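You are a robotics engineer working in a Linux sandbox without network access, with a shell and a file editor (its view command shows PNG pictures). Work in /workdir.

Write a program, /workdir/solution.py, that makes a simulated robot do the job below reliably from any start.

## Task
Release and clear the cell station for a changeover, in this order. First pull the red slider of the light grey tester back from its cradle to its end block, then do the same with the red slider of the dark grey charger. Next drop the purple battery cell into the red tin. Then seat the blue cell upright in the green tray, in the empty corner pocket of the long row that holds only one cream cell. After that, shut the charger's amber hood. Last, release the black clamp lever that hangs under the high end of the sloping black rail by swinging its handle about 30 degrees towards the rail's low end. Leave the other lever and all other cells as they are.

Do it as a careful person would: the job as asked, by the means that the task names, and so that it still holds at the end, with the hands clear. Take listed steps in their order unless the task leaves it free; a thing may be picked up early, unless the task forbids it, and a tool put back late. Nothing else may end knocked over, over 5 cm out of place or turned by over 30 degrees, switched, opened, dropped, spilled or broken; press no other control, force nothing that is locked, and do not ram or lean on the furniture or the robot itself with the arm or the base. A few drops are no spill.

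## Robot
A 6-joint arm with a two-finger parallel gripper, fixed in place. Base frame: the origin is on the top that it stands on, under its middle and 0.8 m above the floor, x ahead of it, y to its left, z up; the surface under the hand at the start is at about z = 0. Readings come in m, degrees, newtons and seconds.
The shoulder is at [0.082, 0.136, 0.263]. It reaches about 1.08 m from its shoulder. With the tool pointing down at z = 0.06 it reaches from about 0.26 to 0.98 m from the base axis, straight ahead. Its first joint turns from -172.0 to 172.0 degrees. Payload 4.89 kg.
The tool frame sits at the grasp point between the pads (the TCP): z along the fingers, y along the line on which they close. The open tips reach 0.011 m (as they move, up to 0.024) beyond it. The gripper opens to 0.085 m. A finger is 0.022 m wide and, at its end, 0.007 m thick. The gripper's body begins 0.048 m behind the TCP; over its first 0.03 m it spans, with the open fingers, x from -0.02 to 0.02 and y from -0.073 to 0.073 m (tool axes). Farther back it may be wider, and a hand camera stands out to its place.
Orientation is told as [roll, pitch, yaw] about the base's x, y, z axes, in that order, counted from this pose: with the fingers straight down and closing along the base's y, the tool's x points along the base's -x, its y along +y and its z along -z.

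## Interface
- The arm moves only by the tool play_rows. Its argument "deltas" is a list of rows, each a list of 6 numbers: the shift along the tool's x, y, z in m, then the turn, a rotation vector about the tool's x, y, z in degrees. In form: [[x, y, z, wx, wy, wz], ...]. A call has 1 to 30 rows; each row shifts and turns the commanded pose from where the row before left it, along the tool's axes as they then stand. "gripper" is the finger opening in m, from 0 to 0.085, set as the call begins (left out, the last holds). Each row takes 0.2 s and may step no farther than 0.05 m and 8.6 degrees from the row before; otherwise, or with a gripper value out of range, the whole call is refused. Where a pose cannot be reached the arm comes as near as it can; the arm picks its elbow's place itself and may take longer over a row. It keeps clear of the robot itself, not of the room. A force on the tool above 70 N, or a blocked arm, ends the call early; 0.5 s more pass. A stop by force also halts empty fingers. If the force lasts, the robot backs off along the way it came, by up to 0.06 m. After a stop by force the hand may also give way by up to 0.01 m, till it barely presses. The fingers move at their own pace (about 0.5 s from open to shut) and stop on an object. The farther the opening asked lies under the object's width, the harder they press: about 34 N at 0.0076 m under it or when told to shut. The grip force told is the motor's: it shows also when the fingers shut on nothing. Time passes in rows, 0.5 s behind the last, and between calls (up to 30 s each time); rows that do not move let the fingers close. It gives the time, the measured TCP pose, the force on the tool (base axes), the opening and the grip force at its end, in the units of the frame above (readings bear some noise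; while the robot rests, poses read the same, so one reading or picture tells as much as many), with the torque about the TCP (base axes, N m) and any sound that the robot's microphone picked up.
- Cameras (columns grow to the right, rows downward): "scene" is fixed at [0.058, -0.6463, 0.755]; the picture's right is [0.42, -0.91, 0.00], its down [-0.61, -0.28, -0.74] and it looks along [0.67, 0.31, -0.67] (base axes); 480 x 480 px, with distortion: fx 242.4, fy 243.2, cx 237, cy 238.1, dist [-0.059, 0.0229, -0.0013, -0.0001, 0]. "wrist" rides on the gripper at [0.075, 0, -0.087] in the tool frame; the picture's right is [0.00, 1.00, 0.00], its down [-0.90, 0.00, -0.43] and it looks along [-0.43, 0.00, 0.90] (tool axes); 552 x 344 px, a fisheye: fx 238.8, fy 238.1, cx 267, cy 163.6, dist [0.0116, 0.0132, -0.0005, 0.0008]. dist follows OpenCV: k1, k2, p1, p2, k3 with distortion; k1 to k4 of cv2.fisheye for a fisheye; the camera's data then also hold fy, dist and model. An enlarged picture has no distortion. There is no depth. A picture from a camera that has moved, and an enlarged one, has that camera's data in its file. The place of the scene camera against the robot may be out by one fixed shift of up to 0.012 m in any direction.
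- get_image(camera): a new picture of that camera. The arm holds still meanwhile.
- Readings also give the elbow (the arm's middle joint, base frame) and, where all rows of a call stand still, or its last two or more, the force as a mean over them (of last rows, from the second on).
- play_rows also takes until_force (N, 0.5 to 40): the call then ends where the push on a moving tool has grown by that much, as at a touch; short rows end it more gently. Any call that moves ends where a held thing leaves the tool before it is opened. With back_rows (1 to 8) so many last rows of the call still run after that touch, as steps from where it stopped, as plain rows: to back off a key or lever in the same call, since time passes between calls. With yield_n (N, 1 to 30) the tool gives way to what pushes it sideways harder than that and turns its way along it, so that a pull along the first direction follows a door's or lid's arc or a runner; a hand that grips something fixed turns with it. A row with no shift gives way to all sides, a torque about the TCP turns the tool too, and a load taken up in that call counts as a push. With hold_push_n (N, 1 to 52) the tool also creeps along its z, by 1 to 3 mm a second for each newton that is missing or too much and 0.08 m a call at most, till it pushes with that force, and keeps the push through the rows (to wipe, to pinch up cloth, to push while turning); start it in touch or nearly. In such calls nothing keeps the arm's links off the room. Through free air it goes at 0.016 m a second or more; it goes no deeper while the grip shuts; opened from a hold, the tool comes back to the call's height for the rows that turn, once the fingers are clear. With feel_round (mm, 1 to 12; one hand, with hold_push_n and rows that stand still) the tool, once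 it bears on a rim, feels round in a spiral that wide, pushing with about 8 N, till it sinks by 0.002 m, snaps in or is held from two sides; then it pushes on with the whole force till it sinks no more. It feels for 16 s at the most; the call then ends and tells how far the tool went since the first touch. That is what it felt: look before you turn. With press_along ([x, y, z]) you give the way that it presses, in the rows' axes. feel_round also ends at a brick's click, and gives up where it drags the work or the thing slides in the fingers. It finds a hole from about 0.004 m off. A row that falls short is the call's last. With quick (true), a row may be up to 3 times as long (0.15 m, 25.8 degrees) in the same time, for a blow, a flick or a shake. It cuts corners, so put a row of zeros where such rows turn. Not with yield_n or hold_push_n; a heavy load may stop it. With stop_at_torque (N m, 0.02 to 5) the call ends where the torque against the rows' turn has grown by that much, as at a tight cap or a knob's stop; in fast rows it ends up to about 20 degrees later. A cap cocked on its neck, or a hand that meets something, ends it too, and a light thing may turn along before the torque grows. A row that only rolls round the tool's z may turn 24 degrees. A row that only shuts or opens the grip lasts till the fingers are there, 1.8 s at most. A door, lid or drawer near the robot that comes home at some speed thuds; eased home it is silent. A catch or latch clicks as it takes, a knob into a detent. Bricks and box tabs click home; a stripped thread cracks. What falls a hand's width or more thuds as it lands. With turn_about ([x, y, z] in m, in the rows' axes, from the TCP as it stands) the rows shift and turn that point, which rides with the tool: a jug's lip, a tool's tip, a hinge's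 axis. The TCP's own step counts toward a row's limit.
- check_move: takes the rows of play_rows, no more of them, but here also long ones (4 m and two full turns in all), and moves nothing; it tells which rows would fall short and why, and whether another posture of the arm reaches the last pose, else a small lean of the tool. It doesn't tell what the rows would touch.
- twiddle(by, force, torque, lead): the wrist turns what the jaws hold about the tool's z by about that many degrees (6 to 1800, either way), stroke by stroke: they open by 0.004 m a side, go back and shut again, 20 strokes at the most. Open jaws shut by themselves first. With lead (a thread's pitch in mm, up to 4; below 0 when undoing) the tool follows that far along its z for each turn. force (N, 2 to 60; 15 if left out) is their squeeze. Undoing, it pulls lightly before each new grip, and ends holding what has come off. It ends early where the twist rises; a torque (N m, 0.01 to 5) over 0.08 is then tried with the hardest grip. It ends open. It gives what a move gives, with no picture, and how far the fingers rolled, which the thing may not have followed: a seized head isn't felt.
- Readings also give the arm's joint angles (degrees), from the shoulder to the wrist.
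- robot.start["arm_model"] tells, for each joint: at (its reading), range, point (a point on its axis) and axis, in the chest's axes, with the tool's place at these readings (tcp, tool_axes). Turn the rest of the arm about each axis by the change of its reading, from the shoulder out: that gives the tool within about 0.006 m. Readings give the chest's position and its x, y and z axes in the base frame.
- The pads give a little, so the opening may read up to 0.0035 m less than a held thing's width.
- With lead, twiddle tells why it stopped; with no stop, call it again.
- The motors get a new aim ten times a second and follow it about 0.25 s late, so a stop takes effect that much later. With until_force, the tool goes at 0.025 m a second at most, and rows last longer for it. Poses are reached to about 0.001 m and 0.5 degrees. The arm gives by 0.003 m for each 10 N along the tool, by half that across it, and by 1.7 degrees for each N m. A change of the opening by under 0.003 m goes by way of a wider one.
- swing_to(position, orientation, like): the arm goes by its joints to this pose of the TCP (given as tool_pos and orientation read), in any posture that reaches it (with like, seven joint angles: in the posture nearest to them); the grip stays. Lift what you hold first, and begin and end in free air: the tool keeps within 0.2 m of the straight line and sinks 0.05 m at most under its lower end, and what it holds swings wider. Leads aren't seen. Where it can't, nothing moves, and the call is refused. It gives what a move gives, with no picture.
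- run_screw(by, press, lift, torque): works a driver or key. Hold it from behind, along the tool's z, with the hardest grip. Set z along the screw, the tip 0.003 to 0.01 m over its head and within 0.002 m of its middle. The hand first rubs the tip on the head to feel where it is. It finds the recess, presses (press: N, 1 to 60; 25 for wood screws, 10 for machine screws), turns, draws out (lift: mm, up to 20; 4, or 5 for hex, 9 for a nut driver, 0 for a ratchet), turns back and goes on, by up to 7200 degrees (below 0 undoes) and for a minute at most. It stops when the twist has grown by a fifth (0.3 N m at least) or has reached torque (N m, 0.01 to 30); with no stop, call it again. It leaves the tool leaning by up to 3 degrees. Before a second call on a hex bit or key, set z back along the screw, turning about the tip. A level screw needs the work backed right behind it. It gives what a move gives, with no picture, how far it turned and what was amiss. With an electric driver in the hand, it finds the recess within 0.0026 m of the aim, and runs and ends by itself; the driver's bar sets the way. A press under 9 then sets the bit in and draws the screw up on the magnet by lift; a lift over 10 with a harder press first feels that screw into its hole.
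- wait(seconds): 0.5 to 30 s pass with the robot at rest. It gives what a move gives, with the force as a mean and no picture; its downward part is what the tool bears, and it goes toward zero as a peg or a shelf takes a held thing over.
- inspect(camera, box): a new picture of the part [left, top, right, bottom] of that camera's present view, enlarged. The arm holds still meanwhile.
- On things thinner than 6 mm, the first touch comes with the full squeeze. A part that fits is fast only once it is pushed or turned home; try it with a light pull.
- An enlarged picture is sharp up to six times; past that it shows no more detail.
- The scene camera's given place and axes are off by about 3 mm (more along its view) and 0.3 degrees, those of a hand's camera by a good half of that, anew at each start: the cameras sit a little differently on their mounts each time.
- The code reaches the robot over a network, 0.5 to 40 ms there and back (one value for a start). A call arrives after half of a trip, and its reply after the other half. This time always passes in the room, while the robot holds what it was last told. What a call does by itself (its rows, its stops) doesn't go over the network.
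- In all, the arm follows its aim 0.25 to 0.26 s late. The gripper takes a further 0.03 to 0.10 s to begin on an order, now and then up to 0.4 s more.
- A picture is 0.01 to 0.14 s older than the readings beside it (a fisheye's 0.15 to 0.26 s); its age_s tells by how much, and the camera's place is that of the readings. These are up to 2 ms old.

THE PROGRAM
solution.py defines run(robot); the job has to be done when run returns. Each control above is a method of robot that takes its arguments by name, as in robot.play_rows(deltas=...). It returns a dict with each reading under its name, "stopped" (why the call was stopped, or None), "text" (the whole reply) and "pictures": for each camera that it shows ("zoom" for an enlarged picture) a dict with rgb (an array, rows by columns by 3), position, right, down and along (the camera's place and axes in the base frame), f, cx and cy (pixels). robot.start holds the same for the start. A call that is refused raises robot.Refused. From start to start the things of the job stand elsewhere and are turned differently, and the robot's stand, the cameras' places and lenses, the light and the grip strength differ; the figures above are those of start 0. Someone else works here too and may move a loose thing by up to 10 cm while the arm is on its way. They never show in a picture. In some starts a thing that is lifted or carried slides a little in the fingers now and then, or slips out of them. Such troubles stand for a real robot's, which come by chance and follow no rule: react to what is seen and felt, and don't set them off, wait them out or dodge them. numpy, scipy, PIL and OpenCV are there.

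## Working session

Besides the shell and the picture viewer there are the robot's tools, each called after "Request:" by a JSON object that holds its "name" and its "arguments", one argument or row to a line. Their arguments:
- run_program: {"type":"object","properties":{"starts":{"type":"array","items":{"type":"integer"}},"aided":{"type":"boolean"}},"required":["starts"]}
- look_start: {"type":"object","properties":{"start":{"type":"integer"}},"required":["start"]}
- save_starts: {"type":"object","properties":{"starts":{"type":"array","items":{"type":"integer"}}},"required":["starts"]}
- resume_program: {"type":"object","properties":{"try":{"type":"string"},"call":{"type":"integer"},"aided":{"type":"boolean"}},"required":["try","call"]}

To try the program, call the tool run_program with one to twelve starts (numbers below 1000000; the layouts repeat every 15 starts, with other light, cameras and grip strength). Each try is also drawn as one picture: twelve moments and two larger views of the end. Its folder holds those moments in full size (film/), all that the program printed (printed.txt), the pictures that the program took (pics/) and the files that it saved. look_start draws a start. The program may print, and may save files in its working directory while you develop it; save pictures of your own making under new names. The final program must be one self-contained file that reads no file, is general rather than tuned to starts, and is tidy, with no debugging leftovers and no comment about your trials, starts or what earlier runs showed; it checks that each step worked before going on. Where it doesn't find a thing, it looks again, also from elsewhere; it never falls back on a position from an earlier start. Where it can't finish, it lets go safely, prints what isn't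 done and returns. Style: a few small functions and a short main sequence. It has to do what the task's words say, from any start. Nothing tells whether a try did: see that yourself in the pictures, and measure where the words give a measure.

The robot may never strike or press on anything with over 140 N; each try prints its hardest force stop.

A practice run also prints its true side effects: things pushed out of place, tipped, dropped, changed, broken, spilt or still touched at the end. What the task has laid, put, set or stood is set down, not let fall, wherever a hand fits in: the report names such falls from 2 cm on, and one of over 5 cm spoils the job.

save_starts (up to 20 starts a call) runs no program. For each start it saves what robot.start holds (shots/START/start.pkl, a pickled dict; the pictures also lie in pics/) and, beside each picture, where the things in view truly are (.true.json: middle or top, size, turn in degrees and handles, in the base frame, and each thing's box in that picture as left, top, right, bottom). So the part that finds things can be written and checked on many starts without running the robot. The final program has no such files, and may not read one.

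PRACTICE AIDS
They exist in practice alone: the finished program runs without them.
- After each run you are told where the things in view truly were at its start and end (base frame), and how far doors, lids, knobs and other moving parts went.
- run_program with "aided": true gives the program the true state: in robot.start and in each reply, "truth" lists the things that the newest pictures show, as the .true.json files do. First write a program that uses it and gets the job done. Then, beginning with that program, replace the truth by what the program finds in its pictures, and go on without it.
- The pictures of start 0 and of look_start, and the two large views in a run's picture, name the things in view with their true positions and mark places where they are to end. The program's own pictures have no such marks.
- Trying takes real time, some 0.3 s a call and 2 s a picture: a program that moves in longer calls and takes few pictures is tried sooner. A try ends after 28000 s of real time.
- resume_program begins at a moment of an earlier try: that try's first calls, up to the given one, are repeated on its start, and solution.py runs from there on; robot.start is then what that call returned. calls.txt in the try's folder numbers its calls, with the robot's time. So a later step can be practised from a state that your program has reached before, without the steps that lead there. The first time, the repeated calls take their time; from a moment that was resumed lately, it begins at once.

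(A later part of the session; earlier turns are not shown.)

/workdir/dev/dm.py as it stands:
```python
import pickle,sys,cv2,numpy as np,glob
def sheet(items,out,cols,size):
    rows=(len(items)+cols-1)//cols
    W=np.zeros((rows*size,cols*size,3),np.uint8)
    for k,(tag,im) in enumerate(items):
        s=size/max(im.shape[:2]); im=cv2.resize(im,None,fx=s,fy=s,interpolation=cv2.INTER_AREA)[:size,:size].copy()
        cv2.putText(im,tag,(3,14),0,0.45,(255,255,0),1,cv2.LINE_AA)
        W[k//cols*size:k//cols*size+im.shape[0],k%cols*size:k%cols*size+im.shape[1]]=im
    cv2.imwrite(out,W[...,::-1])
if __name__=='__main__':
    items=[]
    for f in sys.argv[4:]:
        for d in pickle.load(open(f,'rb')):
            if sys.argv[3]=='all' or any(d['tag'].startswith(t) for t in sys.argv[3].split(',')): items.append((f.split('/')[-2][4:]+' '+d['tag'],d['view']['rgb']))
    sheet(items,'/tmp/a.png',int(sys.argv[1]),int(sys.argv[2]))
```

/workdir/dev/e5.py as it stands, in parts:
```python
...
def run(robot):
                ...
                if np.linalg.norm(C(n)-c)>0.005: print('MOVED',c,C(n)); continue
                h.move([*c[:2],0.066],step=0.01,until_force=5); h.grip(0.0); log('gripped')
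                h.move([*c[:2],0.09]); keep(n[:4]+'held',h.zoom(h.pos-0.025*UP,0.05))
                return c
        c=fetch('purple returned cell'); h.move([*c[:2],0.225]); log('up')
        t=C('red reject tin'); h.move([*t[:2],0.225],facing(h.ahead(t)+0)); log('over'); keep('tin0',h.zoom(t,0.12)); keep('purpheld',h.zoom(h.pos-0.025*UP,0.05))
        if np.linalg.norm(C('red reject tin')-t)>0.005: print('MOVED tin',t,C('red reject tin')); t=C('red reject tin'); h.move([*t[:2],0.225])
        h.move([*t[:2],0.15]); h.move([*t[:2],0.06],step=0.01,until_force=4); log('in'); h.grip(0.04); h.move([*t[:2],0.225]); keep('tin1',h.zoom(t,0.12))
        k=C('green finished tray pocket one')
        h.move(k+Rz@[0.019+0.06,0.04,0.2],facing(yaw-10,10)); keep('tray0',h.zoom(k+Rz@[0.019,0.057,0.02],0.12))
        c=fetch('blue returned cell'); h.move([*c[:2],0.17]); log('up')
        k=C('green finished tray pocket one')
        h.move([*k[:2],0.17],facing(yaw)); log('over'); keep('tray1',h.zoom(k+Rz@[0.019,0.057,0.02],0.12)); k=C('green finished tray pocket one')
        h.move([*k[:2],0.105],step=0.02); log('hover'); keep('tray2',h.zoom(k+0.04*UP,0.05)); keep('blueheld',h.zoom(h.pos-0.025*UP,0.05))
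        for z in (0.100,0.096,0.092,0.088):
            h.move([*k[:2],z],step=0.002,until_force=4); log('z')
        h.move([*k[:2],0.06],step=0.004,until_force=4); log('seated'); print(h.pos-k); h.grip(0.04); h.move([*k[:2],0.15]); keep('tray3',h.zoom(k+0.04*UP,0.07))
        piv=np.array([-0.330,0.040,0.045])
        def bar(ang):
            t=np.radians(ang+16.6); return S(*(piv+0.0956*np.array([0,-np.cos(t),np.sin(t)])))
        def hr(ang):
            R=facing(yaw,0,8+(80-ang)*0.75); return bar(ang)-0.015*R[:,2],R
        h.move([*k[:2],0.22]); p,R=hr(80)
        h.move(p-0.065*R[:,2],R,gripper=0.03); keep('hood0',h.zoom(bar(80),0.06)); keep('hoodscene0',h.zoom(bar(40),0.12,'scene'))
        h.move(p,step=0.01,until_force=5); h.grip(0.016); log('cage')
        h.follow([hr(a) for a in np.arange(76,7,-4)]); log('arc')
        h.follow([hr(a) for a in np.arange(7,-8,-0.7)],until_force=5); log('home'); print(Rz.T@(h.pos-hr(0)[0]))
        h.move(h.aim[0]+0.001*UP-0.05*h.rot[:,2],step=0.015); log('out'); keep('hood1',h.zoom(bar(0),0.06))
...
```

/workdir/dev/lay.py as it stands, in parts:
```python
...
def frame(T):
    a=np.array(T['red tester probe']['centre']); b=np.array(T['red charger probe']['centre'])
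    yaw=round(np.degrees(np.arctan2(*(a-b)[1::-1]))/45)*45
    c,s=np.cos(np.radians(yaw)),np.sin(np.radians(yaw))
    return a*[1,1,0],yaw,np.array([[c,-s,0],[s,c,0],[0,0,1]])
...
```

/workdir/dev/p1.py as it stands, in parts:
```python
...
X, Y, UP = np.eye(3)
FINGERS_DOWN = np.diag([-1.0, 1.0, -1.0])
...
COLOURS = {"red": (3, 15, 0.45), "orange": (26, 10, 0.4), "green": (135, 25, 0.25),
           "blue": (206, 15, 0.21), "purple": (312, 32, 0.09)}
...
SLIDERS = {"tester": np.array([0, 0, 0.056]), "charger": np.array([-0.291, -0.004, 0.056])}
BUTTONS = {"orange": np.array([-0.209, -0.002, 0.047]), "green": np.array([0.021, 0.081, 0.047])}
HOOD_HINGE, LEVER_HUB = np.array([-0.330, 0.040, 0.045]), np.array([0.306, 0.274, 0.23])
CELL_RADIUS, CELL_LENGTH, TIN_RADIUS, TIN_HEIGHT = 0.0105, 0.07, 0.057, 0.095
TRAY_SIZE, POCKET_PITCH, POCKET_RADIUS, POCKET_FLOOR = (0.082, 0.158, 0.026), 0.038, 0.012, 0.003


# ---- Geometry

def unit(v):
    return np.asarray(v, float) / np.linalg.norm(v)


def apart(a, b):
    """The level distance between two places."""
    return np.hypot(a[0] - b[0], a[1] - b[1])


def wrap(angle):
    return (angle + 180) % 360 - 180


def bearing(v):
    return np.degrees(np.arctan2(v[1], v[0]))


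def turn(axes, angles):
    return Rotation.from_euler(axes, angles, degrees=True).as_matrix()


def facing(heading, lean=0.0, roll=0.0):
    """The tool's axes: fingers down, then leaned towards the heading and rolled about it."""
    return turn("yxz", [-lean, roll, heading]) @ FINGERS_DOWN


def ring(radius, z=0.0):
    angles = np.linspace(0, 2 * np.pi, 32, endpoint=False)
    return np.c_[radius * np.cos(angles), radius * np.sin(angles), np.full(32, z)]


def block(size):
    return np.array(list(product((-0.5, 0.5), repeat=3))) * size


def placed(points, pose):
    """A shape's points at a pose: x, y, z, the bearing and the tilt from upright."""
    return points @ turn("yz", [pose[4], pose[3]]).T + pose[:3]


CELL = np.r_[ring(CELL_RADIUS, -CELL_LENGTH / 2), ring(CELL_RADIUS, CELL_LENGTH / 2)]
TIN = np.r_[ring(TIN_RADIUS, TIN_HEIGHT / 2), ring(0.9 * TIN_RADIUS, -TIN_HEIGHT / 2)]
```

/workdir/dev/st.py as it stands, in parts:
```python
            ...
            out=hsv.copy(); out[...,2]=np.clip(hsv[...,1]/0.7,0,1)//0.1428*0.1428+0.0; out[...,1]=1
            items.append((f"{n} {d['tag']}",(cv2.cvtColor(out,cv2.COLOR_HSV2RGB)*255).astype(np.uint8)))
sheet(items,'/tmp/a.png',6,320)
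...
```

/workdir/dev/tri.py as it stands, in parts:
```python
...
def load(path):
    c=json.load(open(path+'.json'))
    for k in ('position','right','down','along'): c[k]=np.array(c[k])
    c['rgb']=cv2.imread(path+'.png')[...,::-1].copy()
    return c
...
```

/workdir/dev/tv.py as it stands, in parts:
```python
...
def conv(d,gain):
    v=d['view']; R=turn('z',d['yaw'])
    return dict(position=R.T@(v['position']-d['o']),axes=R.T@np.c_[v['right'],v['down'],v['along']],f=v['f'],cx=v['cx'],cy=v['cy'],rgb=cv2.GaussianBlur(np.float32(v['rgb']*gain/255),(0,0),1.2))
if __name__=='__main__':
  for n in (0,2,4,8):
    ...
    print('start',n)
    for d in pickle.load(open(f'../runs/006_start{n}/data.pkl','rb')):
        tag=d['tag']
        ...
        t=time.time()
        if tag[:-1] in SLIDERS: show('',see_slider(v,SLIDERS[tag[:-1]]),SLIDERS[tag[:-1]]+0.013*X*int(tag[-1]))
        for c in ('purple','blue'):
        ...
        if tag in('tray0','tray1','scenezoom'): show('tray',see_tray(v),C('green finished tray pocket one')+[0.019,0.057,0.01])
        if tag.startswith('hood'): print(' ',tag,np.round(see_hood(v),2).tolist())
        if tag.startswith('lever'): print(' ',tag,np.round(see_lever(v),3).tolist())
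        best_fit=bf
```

View /tmp/a.png

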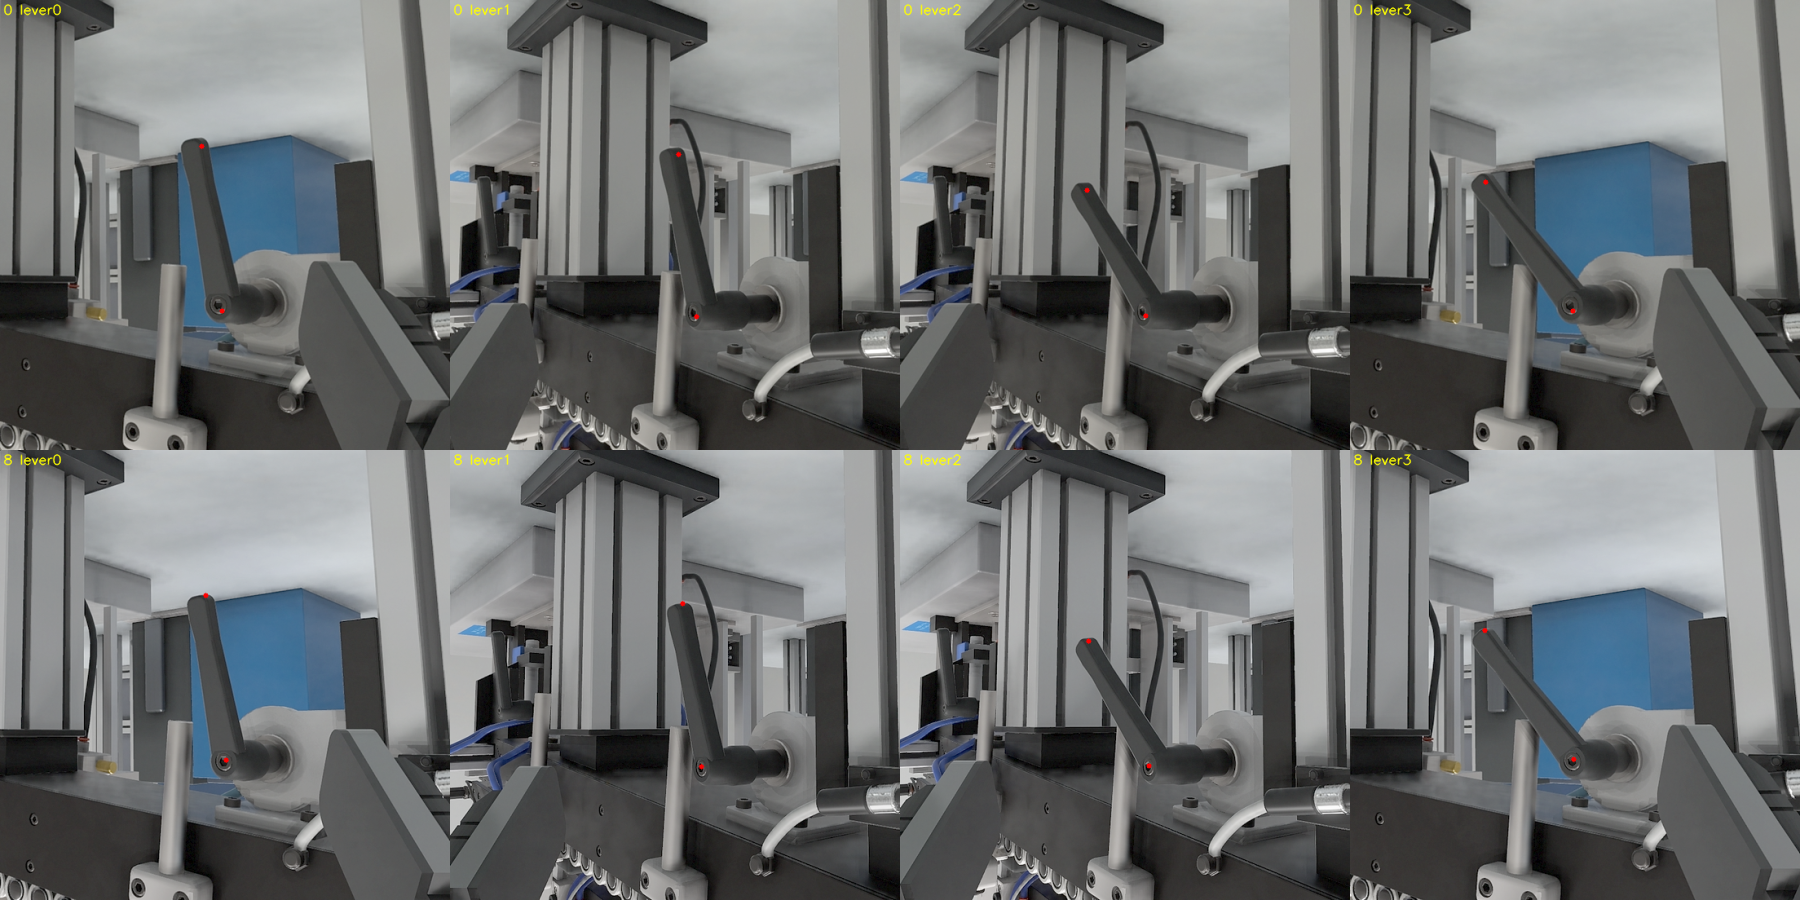

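```bash
cd /workdir/dev; python3 - <<'E'
import re
s=open('p1.py').read()
s=s.replace('''HOOD_HINGE, LEVER_HUB = np.array([-0.330, 0.040, 0.045]), np.array([0.306, 0.274, 0.23])''','''HOOD_HINGE, LEVER_HUB = np.array([-0.331, 0.040, 0.045]), np.array([0.305, 0.280, 0.23])
SLIDER_SIZE, SLIDER_TRAVEL, KNOB_FOOT = (0.0195, 0.0255, 0.019), 0.013, 0.066''')
s=s.replace('''POCKET_FLOOR = (0.082, 0.158, 0.026), 0.038, 0.012, 0.003
''','''POCKET_FLOOR = (0.082, 0.158, 0.026), 0.038, 0.012, 0.003
FIXTURES = {  # two opposite corners of each
    "bench": [(-2, -2, -1), (2, 2, 0)],
    "tester": [(-0.13, -0.04, 0), (0.045, 0.11, 0.047)], "tester cradle": [(-0.11, -0.015, 0), (0.03, 0.015, 0.066)],
    "charger": [(-0.42, -0.04, 0), (-0.18, 0.115, 0.05)], "charger cradle": [(-0.4, -0.02, 0), (-0.26, 0.01, 0.066)],
    "hood": [(-0.42, 0.035, 0), (-0.245, 0.105, 0.147)], "feed and panel": [(0.19, -0.02, 0), (0.7, 0.17, 0.08)],
    "pillar": [(0.138, 0.276, 0), (0.265, 0.404, 0.45)], "rail": [(0.16, 0.29, 0.24), (0.8, 0.42, 0.45)],
    "post": [(-0.127, 0.517, 0), (-0.078, 0.6, 1.2)], "post foot": [(-0.125, 0.39, 0), (0.02, 0.7, 0.04)],
    "cabinet": [(-0.6, 0.587, 0), (-0.227, 0.9, 0.5)]}
# The middles of the parts of the bench that are searched for loose things.
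ZONES = np.array([(-0.15, -0.13, 0), (0.12, -0.08, 0), (-0.15, 0.24, 0), (0.05, 0.14, 0), (-0.35, -0.1, 0), (-0.33, 0.2, 0)])


class Unfinished(Exception):
    """A step cannot be done."""


class Slipped(Exception):
    """The cell has left the fingers."""
''')
s=s.replace('''TIN = np.r_[ring(TIN_RADIUS, TIN_HEIGHT / 2), ring(0.9 * TIN_RADIUS, -TIN_HEIGHT / 2)]
''','''TIN = np.r_[ring(TIN_RADIUS, TIN_HEIGHT / 2), ring(0.9 * TIN_RADIUS, -TIN_HEIGHT / 2)]
TRAY = block(TRAY_SIZE)
POCKETS = np.array([[(x * POCKET_PITCH, y * POCKET_PITCH, TRAY_SIZE[2] / 2) for y in (-1.5, -0.5, 0.5, 1.5)]
                    for x in (-0.5, 0.5)])
''')
s=s.replace('''def ring(radius''','''def hood_handle(angle):
    return HOOD_HINGE + turn("x", -angle) @ [0, -0.0916, 0.0273]


def lever_tip(angle):
    return LEVER_HUB + turn("y", -angle) @ [0.004, -0.014, -0.0725]


def ring(radius''')
open('p1.py','w').write(s)
E
cat > p2.py <<'E'
# ---- Seeing

def project(view, points):
    x, y, z = np.moveaxis((points - view["position"]) @ view["axes"], -1, 0)
    off = np.hypot(x, y) + 1e-9
    scale = np.arctan2(off, z) / off if view.get("model") == "fisheye" else 1 / np.maximum(z, 1e-3)
    return np.stack([view["cx"] + view["f"] * scale * x, view["cy"] + view["f"] * scale * y], -1)


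def at_height(view, pixel, z):
    ray = view["axes"] @ [pixel[0] - view["cx"], pixel[1] - view["cy"], view["f"]]
    return view["position"] + ray * (z - view["position"][2]) / min(ray[2], -1e-3)


def sample(image, view, points):
    u, v = np.moveaxis(project(view, points), -1, 0)
    return map_coordinates(image, [v, u], output=float, order=1)


def in_frame(view, origin, axes):
    return {**view, "position": (view["position"] - origin) @ axes, "axes": axes.T @ view["axes"]}


def white_balance(rgb):
    """The gains that make a picture's light greys neutral."""
    pixels = rgb.reshape(-1, 3).astype(float)
    top = pixels.max(1)
    grey = np.median(pixels[(top >= np.percentile(top, 40)) & (pixels.min(1) >= 0.75 * top)], axis=0)
    return grey.mean() / grey


def mask(view, colour):
    hue, tolerance, least = COLOURS[colour]
    h, s, v = cv2.split(cv2.cvtColor(view["rgb"], cv2.COLOR_RGB2HSV))
    return np.uint8((abs(wrap(h - hue)) < tolerance) & (s > least) & (s * v > 0.2 * least * np.percentile(v, 90)))


def patches(view, colour, z, smallest, largest):
    """The outline and the place (at height z) of each patch of a colour whose width lies within the bounds."""
    solid = cv2.morphologyEx(mask(view, colour), cv2.MORPH_OPEN, np.ones((3, 3)))
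    solid = cv2.morphologyEx(solid, cv2.MORPH_CLOSE, np.ones((5, 5)))
    for contour in cv2.findContours(solid, cv2.RETR_EXTERNAL, cv2.CHAIN_APPROX_NONE)[0]:
        middle, radius = cv2.minEnclosingCircle(contour)
        place = at_height(view, middle, z)
        distance = np.linalg.norm(place - view["position"])
        if distance < 2 and smallest < 2 * radius * distance / view["f"] < largest:
            yield contour[:, 0], place


def fit(view, outline, shape, guess, spread):
    """Lays a shape's silhouette over an outline; spread tells how free each number of the pose is.

    Gives the misfit, in mm, and the pose.
    """
    ways = ring(1)[:, :2].T
    seen = (outline @ ways).max(0)
    guess, spread = np.array(guess, float), np.array(spread, float)
    mm = 1000 * np.linalg.norm(guess[:3] - view["position"]) / view["f"]

    def gaps(change):
        return mm * ((project(view, placed(shape, guess + change * spread)) @ ways).max(0) - seen)

    def errors(change):
        gap = gaps(change)
        return np.r_[gap / (0.25 + gap ** 2) ** 0.25, change]

    change = least_squares(errors, np.zeros(5), method="lm", max_nfev=300).x
    return abs(gaps(change)).mean() + (change ** 2).sum() / 64, guess + change * spread


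def best_fit(fits, limit):
    misfit, pose = min(fits, key=lambda f: f[0], default=(limit, None))
    return pose if misfit < limit else None


def see_slider(view, near):
    return best_fit((fit(view, outline, block(SLIDER_SIZE), [*place, 0, 0], [0.1, 0.1, 1e-5, 1, 0.01])
                     for outline, place in patches(view, "red", near[2], 0.02, 0.05) if apart(place, near) < 0.035), 1.5)


def see_cell(view, colour):
    """The pose of a cell that stands on the bench or lies anywhere."""
    fits = []
    for outline, place in patches(view, colour, CELL_LENGTH / 2, 0.015, 0.095):
        fits.append(fit(view, outline, CELL, [*place, 0, 0], [0.1, 0.1, 2e-4, 0.01, 0.01]))
        low = at_height(view, project(view, place), CELL_RADIUS)
        for way in (0, 60, 120):
            misfit, pose = fit(view, outline, CELL, [*low, way, 90], [0.1, 0.1, 0.01, 100, 2])
            fits.append((1.2 * misfit + 0.2, pose))
    return best_fit(fits, 2.5)


def see_tin(view):
    return best_fit((fit(view, outline, TIN, [*place[:2], TIN_HEIGHT / 2, 0, 0], [0.1, 0.1, 2e-4, 0.01, 0.01])
                     for outline, place in patches(view, "red", 0.8 * TIN_HEIGHT, 0.09, 0.2)), 15)


def see_tray(view):
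    return best_fit((fit(view, outline, TRAY, [*place, way, 0], [0.1, 0.1, 1e-5, 100, 0.01])
                     for outline, place in patches(view, "green", TRAY_SIZE[2] / 2, 0.12, 0.25) for way in (0, 60, 120)), 9)


def see_free_corner(view, tray):
    """The empty corner pocket of the long row that holds a single cell, or None."""
    pockets = placed(POCKETS, tray)
    empty = sample(mask(view, "green"), view, pockets[:, :, None] + ring(0.006)).mean(-1) > 0.5
    corners = [pockets[row, end] for row in (0, 1) for end in (0, 3) if empty[row].sum() == 3 and empty[row, end]]
    return corners[0] if len(corners) == 1 else None


def see_rim(view, tray, pocket):
    """Places a pocket exactly, by the dark rims of it and its neighbours."""
    near = np.array([p for p in placed(POCKETS, tray).reshape(-1, 3) if apart(p, pocket) < 1.5 * POCKET_PITCH])
    inner, outer = ((near[:, None] + ring(POCKET_RADIUS + d)).reshape(-1, 3) for d in (-0.0006, 0.0006))
    shifts = np.array(list(product(np.linspace(-0.006, 0.006, 49), np.linspace(-0.006, 0.006, 49), [0])))[:, None]
    green, light = mask(view, "green"), np.log(view["rgb"][..., 1] + 0.02)
    step = np.clip(sample(light, view, outer + shifts) - sample(light, view, inner + shifts), -0.3, 0.3)
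    return pocket + shifts[(step * sample(green, view, outer + shifts)).sum(1).argmax(), 0]


def rod_contrast(view, start, end, radius):
    """How much darker the picture is along a rod than on both sides of it."""
    side = radius * unit(np.cross(end - start, start - view["position"]))
    lines = np.linspace(start, end, 15) + np.multiply.outer([-1.5, 1.5, -0.6, 0, 0.6], side)[:, None]
    light = np.log(sample(view["rgb"][..., 1], view, lines) + 0.04)
    return light[:2].mean(1).min() - light[2:].mean()


def see_hood(view):
    """The angle by which the hood stands open, or None."""
    contrast, angle = max((rod_contrast(view, hood_handle(a) - 0.018 * X, hood_handle(a) + 0.018 * X, 0.0052), a)
                          for a in range(-10, 100))
    return angle if contrast > 0.3 else None


def see_lever(view):
    """The lever's angle and its hub's shift along the rail, or None."""
    contrast, angle, shift = max(
        (rod_contrast(view, (3 * LEVER_HUB + lever_tip(a)) / 4 + dx * X, lever_tip(a) + dx * X, 0.0048), a, dx)
        for a in range(-10, 46, 2) for dx in np.linspace(-0.012, 0.012, 25))
    return (angle, shift) if contrast > 0.25 else None


E
cat > p3.py <<'E'
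# ---- The hand

class Hand:
    """The gripper with the cameras, and what it must keep clear of."""

    def __init__(self, robot):
        self.robot, self.origin, self.axes = robot, np.zeros(3), np.eye(3)
        self.base = np.array(robot.start["arm_model"]["point"][0])
        self.obstacles = dict(FIXTURES)
        self.held = self.taken_at = None  # the held cell's pose in the tool's frame; the hand's pose at the pick
        self.read(robot.start)
        self.lenses = {name: {**p, "axes": np.c_[p["right"], p["down"], p["along"]], "gains": white_balance(p["rgb"])}
                       for name, p in robot.start["pictures"].items()}
        self.lenses["wrist"] = in_frame(self.lenses["wrist"], self.pos, self.rot)
        self.mount_error = np.zeros(3)

    def read(self, reply):
        self.pos = (reply["tool_pos"] - self.origin) @ self.axes
        self.rot = self.axes.T @ turn("xyz", reply["orientation"]) @ FINGERS_DOWN
        self.gap = reply["finger_gap"]

    def shift_frame(self, origin, axes):
        self.origin, self.axes = self.origin + self.axes @ origin, self.axes @ axes
        self.pos, self.rot, self.base = (self.pos - origin) @ axes, axes.T @ self.rot, (self.base - origin) @ axes

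    def look(self, point, radius, camera="wrist"):
        """An enlarged picture of what lies round a point."""
        lens = self.lenses[camera]
        target = (point - self.pos) @ self.rot if camera == "wrist" else self.origin + self.axes @ point
        size = np.array(lens["rgb"].shape[1::-1])
        half = np.clip(lens["f"] * radius / np.linalg.norm(target - lens["position"]), 40, size.min() / 2)
        middle = np.clip(project(lens, target), half, size - half)
        box = [int(v) for v in (*(middle - half), *(middle + half))]
        p = self.robot.inspect(camera=camera, box=box)["pictures"]["zoom"]
        view = in_frame({**p, "axes": np.c_[p["right"], p["down"], p["along"]]}, self.origin, self.axes)
        view["rgb"] = cv2.GaussianBlur(np.float32(p["rgb"] * lens["gains"] / 255), (0, 0), 1.2)
        if camera == "wrist":
            view["position"] -= self.rot @ self.mount_error
        return view

    def ahead(self, pos):
        """The heading at which the wrist is untwisted."""
        return bearing(pos - self.base) - np.degrees(np.arcsin(min(1, 0.134 / apart(pos, self.base))))

    def twist(self, pos, rot):
        return wrap(bearing(rot[:, 1]) - 90 - self.ahead(pos))

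    def path(self, start, end, step=0.04, angle=7):
        """Poses along a straight line, eased at both ends; the wrist turns the way that keeps it off its stops."""
        (p0, r0), (p1, r1) = start, end
        h0, h1 = (self.ahead(p) + self.twist(p, r) for p, r in (start, end))
        level = turn("z", -h0) @ r0
        tilt = Rotation.from_matrix(level.T @ turn("z", -h1) @ r1).as_rotvec()
        count = max(np.linalg.norm(p1 - p0) / step, (abs(h1 - h0) + np.degrees(np.linalg.norm(tilt))) / angle)
        pace = np.r_[0.3, 0.7, np.ones(int(count)), 0.6, 0.2]
        return [(p0 + s * (p1 - p0), turn("z", h0 + s * (h1 - h0)) @ level @ Rotation.from_rotvec(s * tilt).as_matrix())
                for s in np.cumsum(pace) / pace.sum()]

    def rows(self, poses):
        return [np.r_[(p1 - p0) @ r0, Rotation.from_matrix(r0.T @ r1).as_rotvec(degrees=True)].tolist()
                for (p0, r0), (p1, r1) in zip([(self.pos, self.rot), *poses], poses)]

    def follow(self, poses, **options):
        """Goes through the poses. Tells whether something stopped the hand."""
        rows = self.rows(poses)
        for first in range(0, len(rows), 30):
            reply = self.robot.play_rows(deltas=rows[first:first + 30], **options)
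            self.read(reply)
            if self.held is not None and reply["stopped"]:
                self.read(self.robot.wait(seconds=0.5))
            if self.held is not None and self.gap < CELL_RADIUS:
                self.held = None
                raise Slipped
            if reply["stopped"]:
                return True
        return False

    def move(self, pos, rot=None, within=0.004):
        rot = self.rot if rot is None else rot
        for _ in range(4):
            if self.follow(self.path((self.pos, self.rot), (pos, rot))):
                raise Unfinished("the hand was stopped on its way")
            if np.linalg.norm(self.pos - pos) < within:
                break
        if np.linalg.norm(self.pos - pos) > 0.01:
            raise Unfinished("a place is out of reach")

    def feel(self, pos, force=5, step=0.005):
        """Goes slowly towards a place. Tells whether a touch ended the move."""
        return self.follow(self.path((self.pos, self.rot), (pos, self.rot), step), until_force=force)

    def grip(self, gap):
        if gap > 0:
            self.held = None
        self.follow([(self.pos, self.rot)], gripper=gap)

    def back_off(self, distance):
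        self.move(self.pos - distance * self.rot[:, 2])

    def note(self, name, points):
        self.obstacles[name] = [points.min(0), points.max(0)]

    def clearances(self, pos, rot, gap):
        """The distances from the obstacles to balls that stand for the hand and its load."""
        balls = [(0, side * (gap / 2 + out), z, r) for side in (-1, 1)
                 for out, z, r in ((0, 0.01, 0.01), (0.008, -0.018, 0.014), (0.016, -0.055, 0.02))]
        balls += [(0, 0, -0.09, 0.042), (0, 0, -0.14, 0.042), (0.075, 0, -0.095, 0.026), (0, 0, -0.25, 0.07)]
        if self.held is not None:
            balls += [(*p, CELL_RADIUS) for p in placed(np.outer([-0.025, 0, 0.025], UP), self.held)]
        balls, boxes = np.array(balls), np.array(list(self.obstacles.values()))
        middles = (pos + balls[:, :3] @ rot.T)[:, None]
        return np.linalg.norm(middles - np.clip(middles, boxes[:, 0], boxes[:, 1]), axis=2) - balls[:, 3:]

    def reaches(self, poses):
        rows = self.rows(self.path((self.pos, self.rot), poses[0], 0.5, 90) + poses[1:])
        return "every row is in reach" in self.robot.check_move(deltas=rows)["text"]

    def choose(self, poses, gap, approach=0.0):
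        """Of several poses, the roomiest and easiest that the arm reaches from that far behind it, or None."""
        def cost(pose):
            pos, rot = pose
            room = np.minimum(self.clearances(pos, rot, gap), self.clearances(pos - approach * rot[:, 2], rot, gap))
            if room.min() < -0.002 or abs(self.twist(pos, rot)) > 160:
                return np.inf
            stretch = max(0, apart(pos - 0.26 * rot[:, 2], self.base) - 0.78)
            return ((np.maximum(0.02 - room, 0) / 0.01) ** 2).sum() + (stretch / 0.04) ** 2 \
                + 5 * (1 + rot[2, 2]) + (self.twist(pos, rot) / 120) ** 2

        for price, index in sorted((cost(pose), i) for i, pose in enumerate(poses))[:40]:
            pos, rot = poses[index]
            if price < np.inf and self.reaches([(pos - approach * rot[:, 2], rot), (pos, rot)]):
                return pos, rot
        return None

    def travel(self, pos, rot):
        """Goes up, across and down, no higher than the obstacles ask for."""
        ends = [(self.pos, self.rot), (pos, rot)]
        margin = np.minimum(0.025, np.minimum(*(self.clearances(p, r, self.gap) for p, r in ends)) - 0.002)
        for height in (0, 0.14, 0.16, 0.18, 0.21, 0.24):
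            way = [(p + max(0, height - p[2]) * UP, r) for p, r in ends]
            if all((self.clearances(p, r, self.gap) > margin).all() for p, r in self.path(*way, 0.02)):
                break
        for p, r in way:
            if np.linalg.norm(p - self.pos) > 0.005 and p[2] > pos[2] - 1 and np.linalg.norm(p - pos) > 0.005:
                self.move(p, r, within=0.02)
        self.move(pos, rot)


E
cat > p4.py <<'E'
# ---- Finding

def needed(found, lack):
    if found is None:
        raise Unfinished(lack)
    return found


def all_round(hand, point, leans=(0, 20, 35, -20)):
    """Poses with the TCP at a point, for all headings and some leans."""
    return [(point, facing(hand.ahead(point) + twist, lean)) for twist in range(-135, 136, 15) for lean in leans]


def frame_of(tester, charger):
    return tester * [1, 1, 0], turn("z", bearing(charger - tester) - bearing(SLIDERS["charger"]))


def spot_station(hand):
    """The station's rough frame: two red sliders, told apart by the buttons on their housings."""
    spots = {colour: [] for colour in ("red", *BUTTONS)}
    for _ in range(3):
        for camera, side in product(("scene", "wrist"), (-30, 0, -65, 35, 70)):
            view = hand.look(turn("z", side) @ [0.65, 0, 0], 0.35, camera)
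            for colour, found in spots.items():
                found += [place for _, place in patches(view, colour, 0.056 if colour == "red" else 0.047, 0.008, 0.05)]
            for tester, charger in permutations(spots["red"], 2):
                origin, axes = frame_of(tester, charger)
                if apart(origin + axes @ SLIDERS["charger"], charger) < 0.02 and all(
                        any(apart(origin + axes @ place, spot) < 0.02 for spot in spots[colour])
                        for colour, place in BUTTONS.items()):
                    return origin, axes
        draw_in(hand, 0.06)
    raise Unfinished("the tester and the charger are not to be seen")


def draw_in(hand, rise):
    """Takes the hand towards the robot's base, where there is room to turn."""
    inwards = unit((hand.base - hand.pos) * [1, 1, 0])
    hand.move(hand.pos + np.clip(apart(hand.pos, hand.base) - 0.35, 0, 0.1) * inwards + rise * UP)


def sight_slider(hand, name, poses):
    hand.travel(*needed(hand.choose(poses, hand.gap), f"there is no way to the {name}"))
    return needed(see_slider(hand.look(SLIDERS[name], 0.05), SLIDERS[name]), f"the {name}'s slider is not to be seen")[:3]


def find_station(hand):
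    """Sets the station's frame. Two looks at one slider from different sides also tell the wrist camera's error."""
    hand.shift_frame(*spot_station(hand))
    draw_in(hand, 0)
    above = SLIDERS["tester"] + 0.12 * UP
    turns, sights = [], []
    for twist in (70, -70):
        sights.append(sight_slider(hand, "tester", [(above, facing(hand.ahead(above) + twist, lean)) for lean in (0, 15)]))
        turns.append(hand.rot[:2, :2])
    hand.mount_error[:2] = np.linalg.solve(turns[0] - turns[1], (sights[0] - sights[1])[:2])
    tester = sights[1] - hand.rot @ hand.mount_error
    hand.shift_frame(*frame_of(tester, sight_slider(hand, "charger", all_round(hand, SLIDERS["charger"] + 0.13 * UP))))


def search(hand, see, near):
    """Looks for a loose thing zone by zone, the nearest first: with the scene camera, then from above."""
    zones = sorted(ZONES, key=lambda zone: apart(zone, near))
    for camera, zone in [("scene", zones[0]), *product(("wrist", "scene"), zones)]:
        if camera == "wrist":
            pose = hand.choose(all_round(hand, zone + 0.25 * UP), hand.gap)
            if pose is None:
                continue
            hand.travel(*pose)
        found = see(hand.look(zone, 0.24, camera))
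        if found is not None:
            return found
    return None


def close_in(hand, what, see, near, stand, radius):
    """Goes to the pose that stand gives for a loose thing, and follows the thing till it is seen where expected."""
    found = None
    for _ in range(8):
        expected = found if found is not None else needed(search(hand, see, near), f"the {what} is not to be seen")
        near = expected[:3]
        hand.travel(*needed(stand(expected), f"there is no way to the {what}"))
        view = hand.look(near, radius)
        found = see(view)
        if found is not None and apart(found, expected) < 0.012:
            return found, view
    raise Unfinished(f"the {what} cannot be placed")


E
cat > tv2.py <<'E'
import re
src=open('tv.py').read()
src=src.replace("np.round(see_hood(v),2).tolist()","see_hood(v)").replace("np.round(see_lever(v),3).tolist()","see_lever(v)")
src=src.replace("        if tag.startswith('hood')","""        k=C('green finished tray pocket one')
        if tag in('tray0','tray1'):
            tr=see_tray(v)
            if tr is not None:
                p=see_free_corner(v,tr); print('  corner',None if p is None else (1000*(p-k),1000*(see_rim(v,tr,p)-k)))
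        if tag in('tray2','blueheld') and d['pos'][2]>0.095:
            tr=np.r_[k+[0.019,0.057,0.01],0,0]; print('  rim',tag,1000*(see_rim(v,tr,k+0.023*UP)-k))
        if tag=='blueheld':
            pos=R.T@(d['pos']-d['o']); rot=R.T@d['rot']; w=in_frame(v,pos,rot)
            o=max(patches(v,'blue',pos[2]-0.03,0.03,0.15),key=lambda p:len(p[0]))[0]
            m,p=fit(w,o,CELL,[0,0,0.031,0,180],[0.003,0.003,0.005,0.5,3]); print('  held',round(m,2),p*[1000,1000,1000,1,1],'foot',1000*(pos+rot@placed(-0.035*UP,p)-k), 1000*(rot.T@(C('blue returned cell')-pos)))
        if tag.startswith('hood')""")
src=src.replace("if tag[:-1] in SLIDERS","if 0")
exec(src)
E
python3 tv2.py 2>&1 | sed 's/array//g; s/[()]//g'
```

```text
start 0
  scenezoom purple [ 26.6,   7.2, -18.9], [11.1, 87.4] 0.85
  scenezoom blue None 3.24
  scenezoom tin [48.6, 43.3, -0.5], [0., 0.] 13.13
  scenezoom tray [ 8.6,  8.5, -0. ], [-0.9,  0. ] 5.22
  purp0 purple [-2. , -1.4, -0.1], [-0., -0.] 0.58
  purp1 purple [-2.7, -1.4, -0.1], [-0., -0.] 0.79
  tin0 tin [-3. , -1.6, -0.5], [ 0., -0.] 0.76
  tin1 tin [-2.9, -1.2, -0.5], [ 0., -0.] 0.41
  tray0 tray [ 0.2, -4. , -0. ], [0.3, 0. ] 3.81
  corner [ 0.6, -4.1, 23. ], [-1.4, -1.9, 23. ]
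  blue0 blue [-3.3, -0.8, -0. ], [ 0., -0.] 1.13
  blue1 blue [-3.3,  0.5, -0.1], [ 0., -0.] 0.6
  held 0.44 [  3.1  -2.6  32.3   0.  177.9] foot [-273.3 -120.    19.4] [ 1.  -0.2 30.7]
  tray1 tray [ 0.4, -2.8, -0. ], [0.8, 0. ] 3.68
  corner [ 1.2, -3. , 23. ], [-2.5, -3. , 23. ]
  rim tray2 [-3.5 -2.3 23. ]
  rim blueheld [-3.5 -2.3 23. ]
  held 0.45 [  2.8  -2.1  33.4   0.  178.7] foot [-3.1 -3.9 32.6] [ 1.  -0.2 31. ]
  hood0 79
  hoodscene0 82
  hood1 -1
  hood2 -3
  lever0 0, np.float640.002999999999999999
  lever1 8, np.float64-0.002999999999999999
  lever2 32, np.float640.004
  lever3 32, np.float640.0
start 2
  scenezoom purple [-0.6,  3.2, -0. ], [ 0., -0.] 0.64
  scenezoom blue None 3.18
  scenezoom tin [ 0.1,  5.3, -0.6], [ 0., -0.] 6.52
  scenezoom tray [ 3.5,  5.6, -0. ], [-2.8,  0. ] 7.38
  purp0 purple None -1
  purp1 purple None -1
  tin0 tin [-3. , -2. , -0.3], [ 0., -0.] 1.28
  tin1 tin [ 1.2, -2.5, -0.6], [ 0., -0.] 8.96
  tray0 tray [-1.4, -2. , -0. ], [0.2, 0. ] 2.53
  corner [-1.2, -2.1, 23. ], [-2.5, -1.8, 23. ]
  blue0 blue [-2.2, -1. , -0. ], [ 0., -0.] 1.12
  blue1 blue [-2., -1., -0.], [-0., -0.] 0.25
  held 0.3 [  2.   -2.2  29.2   0.  178.5] foot [-273.3 -119.1   22.9] [ 0.  -0.6 31.1]
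  tray1 tray [ 0.7, -1.4, -0. ], [0.9, 0. ] 3.57
  corner [ 1.6, -1.7, 23. ], [-0.7, -1.7, 23. ]
  rim tray2 [-1.5 -0.8 23. ]
  rim blueheld [-1.5 -0.8 23. ]
  held 0.45 [  2.6  -2.   28.9   0.  179.1] foot [-2.7 -3.1 38.7] [ 0.7 -0.2 31.6]
  hood0 79
  hoodscene0 None
start 4
  scenezoom purple [ 6.4, -2.8, -0. ], [ 0., -0.] 0.67
  scenezoom blue [ 4.5, -2.8, -0. ], [ 0., -0.] 2.42
  scenezoom tin [15.9, 16.7, -0.5], [ 0., -0.] 8.42
  scenezoom tray [14. ,  0.6, -0. ], [-2.5,  0. ] 5.61
  purp0 purple [ 1.3,  0.2, -0. ], [ 0., -0.] 0.74
  purp1 purple [ 0.5,  0.7, -0. ], [ 0., -0.] 0.24
  tin0 tin [ 0.3,  0.7, -0.4], [-0., -0.] 0.9
  tin1 tin [ 0.5,  0.1, -0.3], [-0., -0.] 0.85
  tray0 tray [ 2.2, -0.7, -0. ], [0.2, 0. ] 3.31
  corner [ 2.3, -0.7, 23. ], [ 0.6,  0.5, 23. ]
  blue0 blue [ 0.6, -0.2, -0. ], [-0., -0.] 0.71
  blue1 blue [ 0.5,  0.4, -0.1], [-0., -0.] 0.4
  held 0.18 [ -0.5   0.8  32.1  -0.  178.4] foot [-271.3 -117.6   21.5] [-0.7  0.7 31.6]
  tray1 tray [ 2.4,  0.9, -0. ], [0.2, 0. ] 3.07
  corner [ 2.6,  0.9, 23. ], [-0.4, -0.4, 23. ]
  rim tray2 [ 0.3  1.5 23. ]
  rim blueheld [ 0.3  1.5 23. ]
  held 0.3 [ -1.    1.2  31.6   0.  178.1] foot [ 2.8  1.7 37.7] [-0.5  0.5 32.3]
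  hood0 81
  hoodscene0 80
  hood1 23
  hood2 1
  lever0 2, np.float640.0
  lever1 6, np.float64-0.005
  lever2 32, np.float640.002
  lever3 34, np.float64-0.0010000000000000009
start 8
  scenezoom purple [ 35.3,   8.1, -32.4], [10.8, 92.3] 1.01
  scenezoom blue None 3.44
  scenezoom tin [17.8, 27.7, -0.5], [-0., -0.] 10.08
  scenezoom tray [ 6.8,  8. , -0. ], [-0.5,  0. ] 5.96
  purp0 purple [ 0.6, -1.6, -0.1], [ 0., -0.] 0.34
  purp1 purple [ 0.4, -1.1, -0.1], [ 0., -0.] 0.49
  tin0 tin [-0.8, -0.9, -0.4], [-0., -0.] 0.66
  tin1 tin [-0.7, -1.2, -0.4], [-0., -0.] 0.41
  tray0 tray [ 2.7, -2.5, -0. ], [0.2, 0. ] 3.51
  corner [ 2.9, -2.6, 23. ], [ 0.9, -0.9, 23. ]
  blue0 blue [-0.5, -1.9, -0. ], [ 0., -0.] 1.85
  blue1 blue [-0.9, -0.6, -0.1], [ 0., -0.] 0.73
  held 0.25 [  0.2  -0.7  34.    0.  177.5] foot [-271.2 -118.8   19.7] [ 0.5 -0.  33.7]
  tray1 tray [ 3. , -1.3, -0. ], [0.6, 0. ] 4.39
  corner [ 3.6, -1.5, 23. ], [ 0.6, -1.2, 23. ]
  rim tray2 [-0.5 -0.5 23. ]
  rim blueheld [-0.3 -0.5 23. ]
  held 0.59 [  1.1  -1.2  31.7   0.  177.8] foot [-2.  -0.9 35.5] [-0.2 -0.4 33.2]
  hood0 80
  hoodscene0 80
  hood1 24
  hood2 -1
  lever0 0, np.float640.002999999999999999
  lever1 4, np.float64-0.002
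  lever2 32, np.float640.004
  lever3 34, np.float640.0010000000000000009
```

```bash
cd /workdir/dev; cat > tl.py <<'E'
exec(open('tv.py').read().split("if __name__")[0])
from dm import sheet
items=[]
for n in (4,8):
    for d in pickle.load(open(f'../runs/006_start{n}/data.pkl','rb')):
        if d['tag'] in('tray0','tray1') or (d['tag']=='blueheld' and d['pos'][2]>0.095):
            v=conv(d,1); im=d['view']['rgb'].copy(); R=turn('z',d['yaw'])
            k=R.T@(np.array(d['T']['green finished tray pocket one']['top'])-d['o'])
            for c in ('green','blue'):
              for o,_ in patches(v,c,0.02,0.03,0.3): cv2.polylines(im,[o],True,(255,255,0),1)
            tr=np.r_[k+[0.019,0.057,0.01],0,0]
            for p in np.r_[placed(TRAY,tr),placed(POCKETS,tr).reshape(-1,3),k+ring(0.012,0.023)]: cv2.circle(im,tuple(project(v,p).astype(int).tolist()),2,(255,0,0),-1)
            items.append((f"{n} {d['tag']}",im))
sheet(items,'/tmp/a.png',3,552)
E
python3 tl.py
```

```text
(no output)
```

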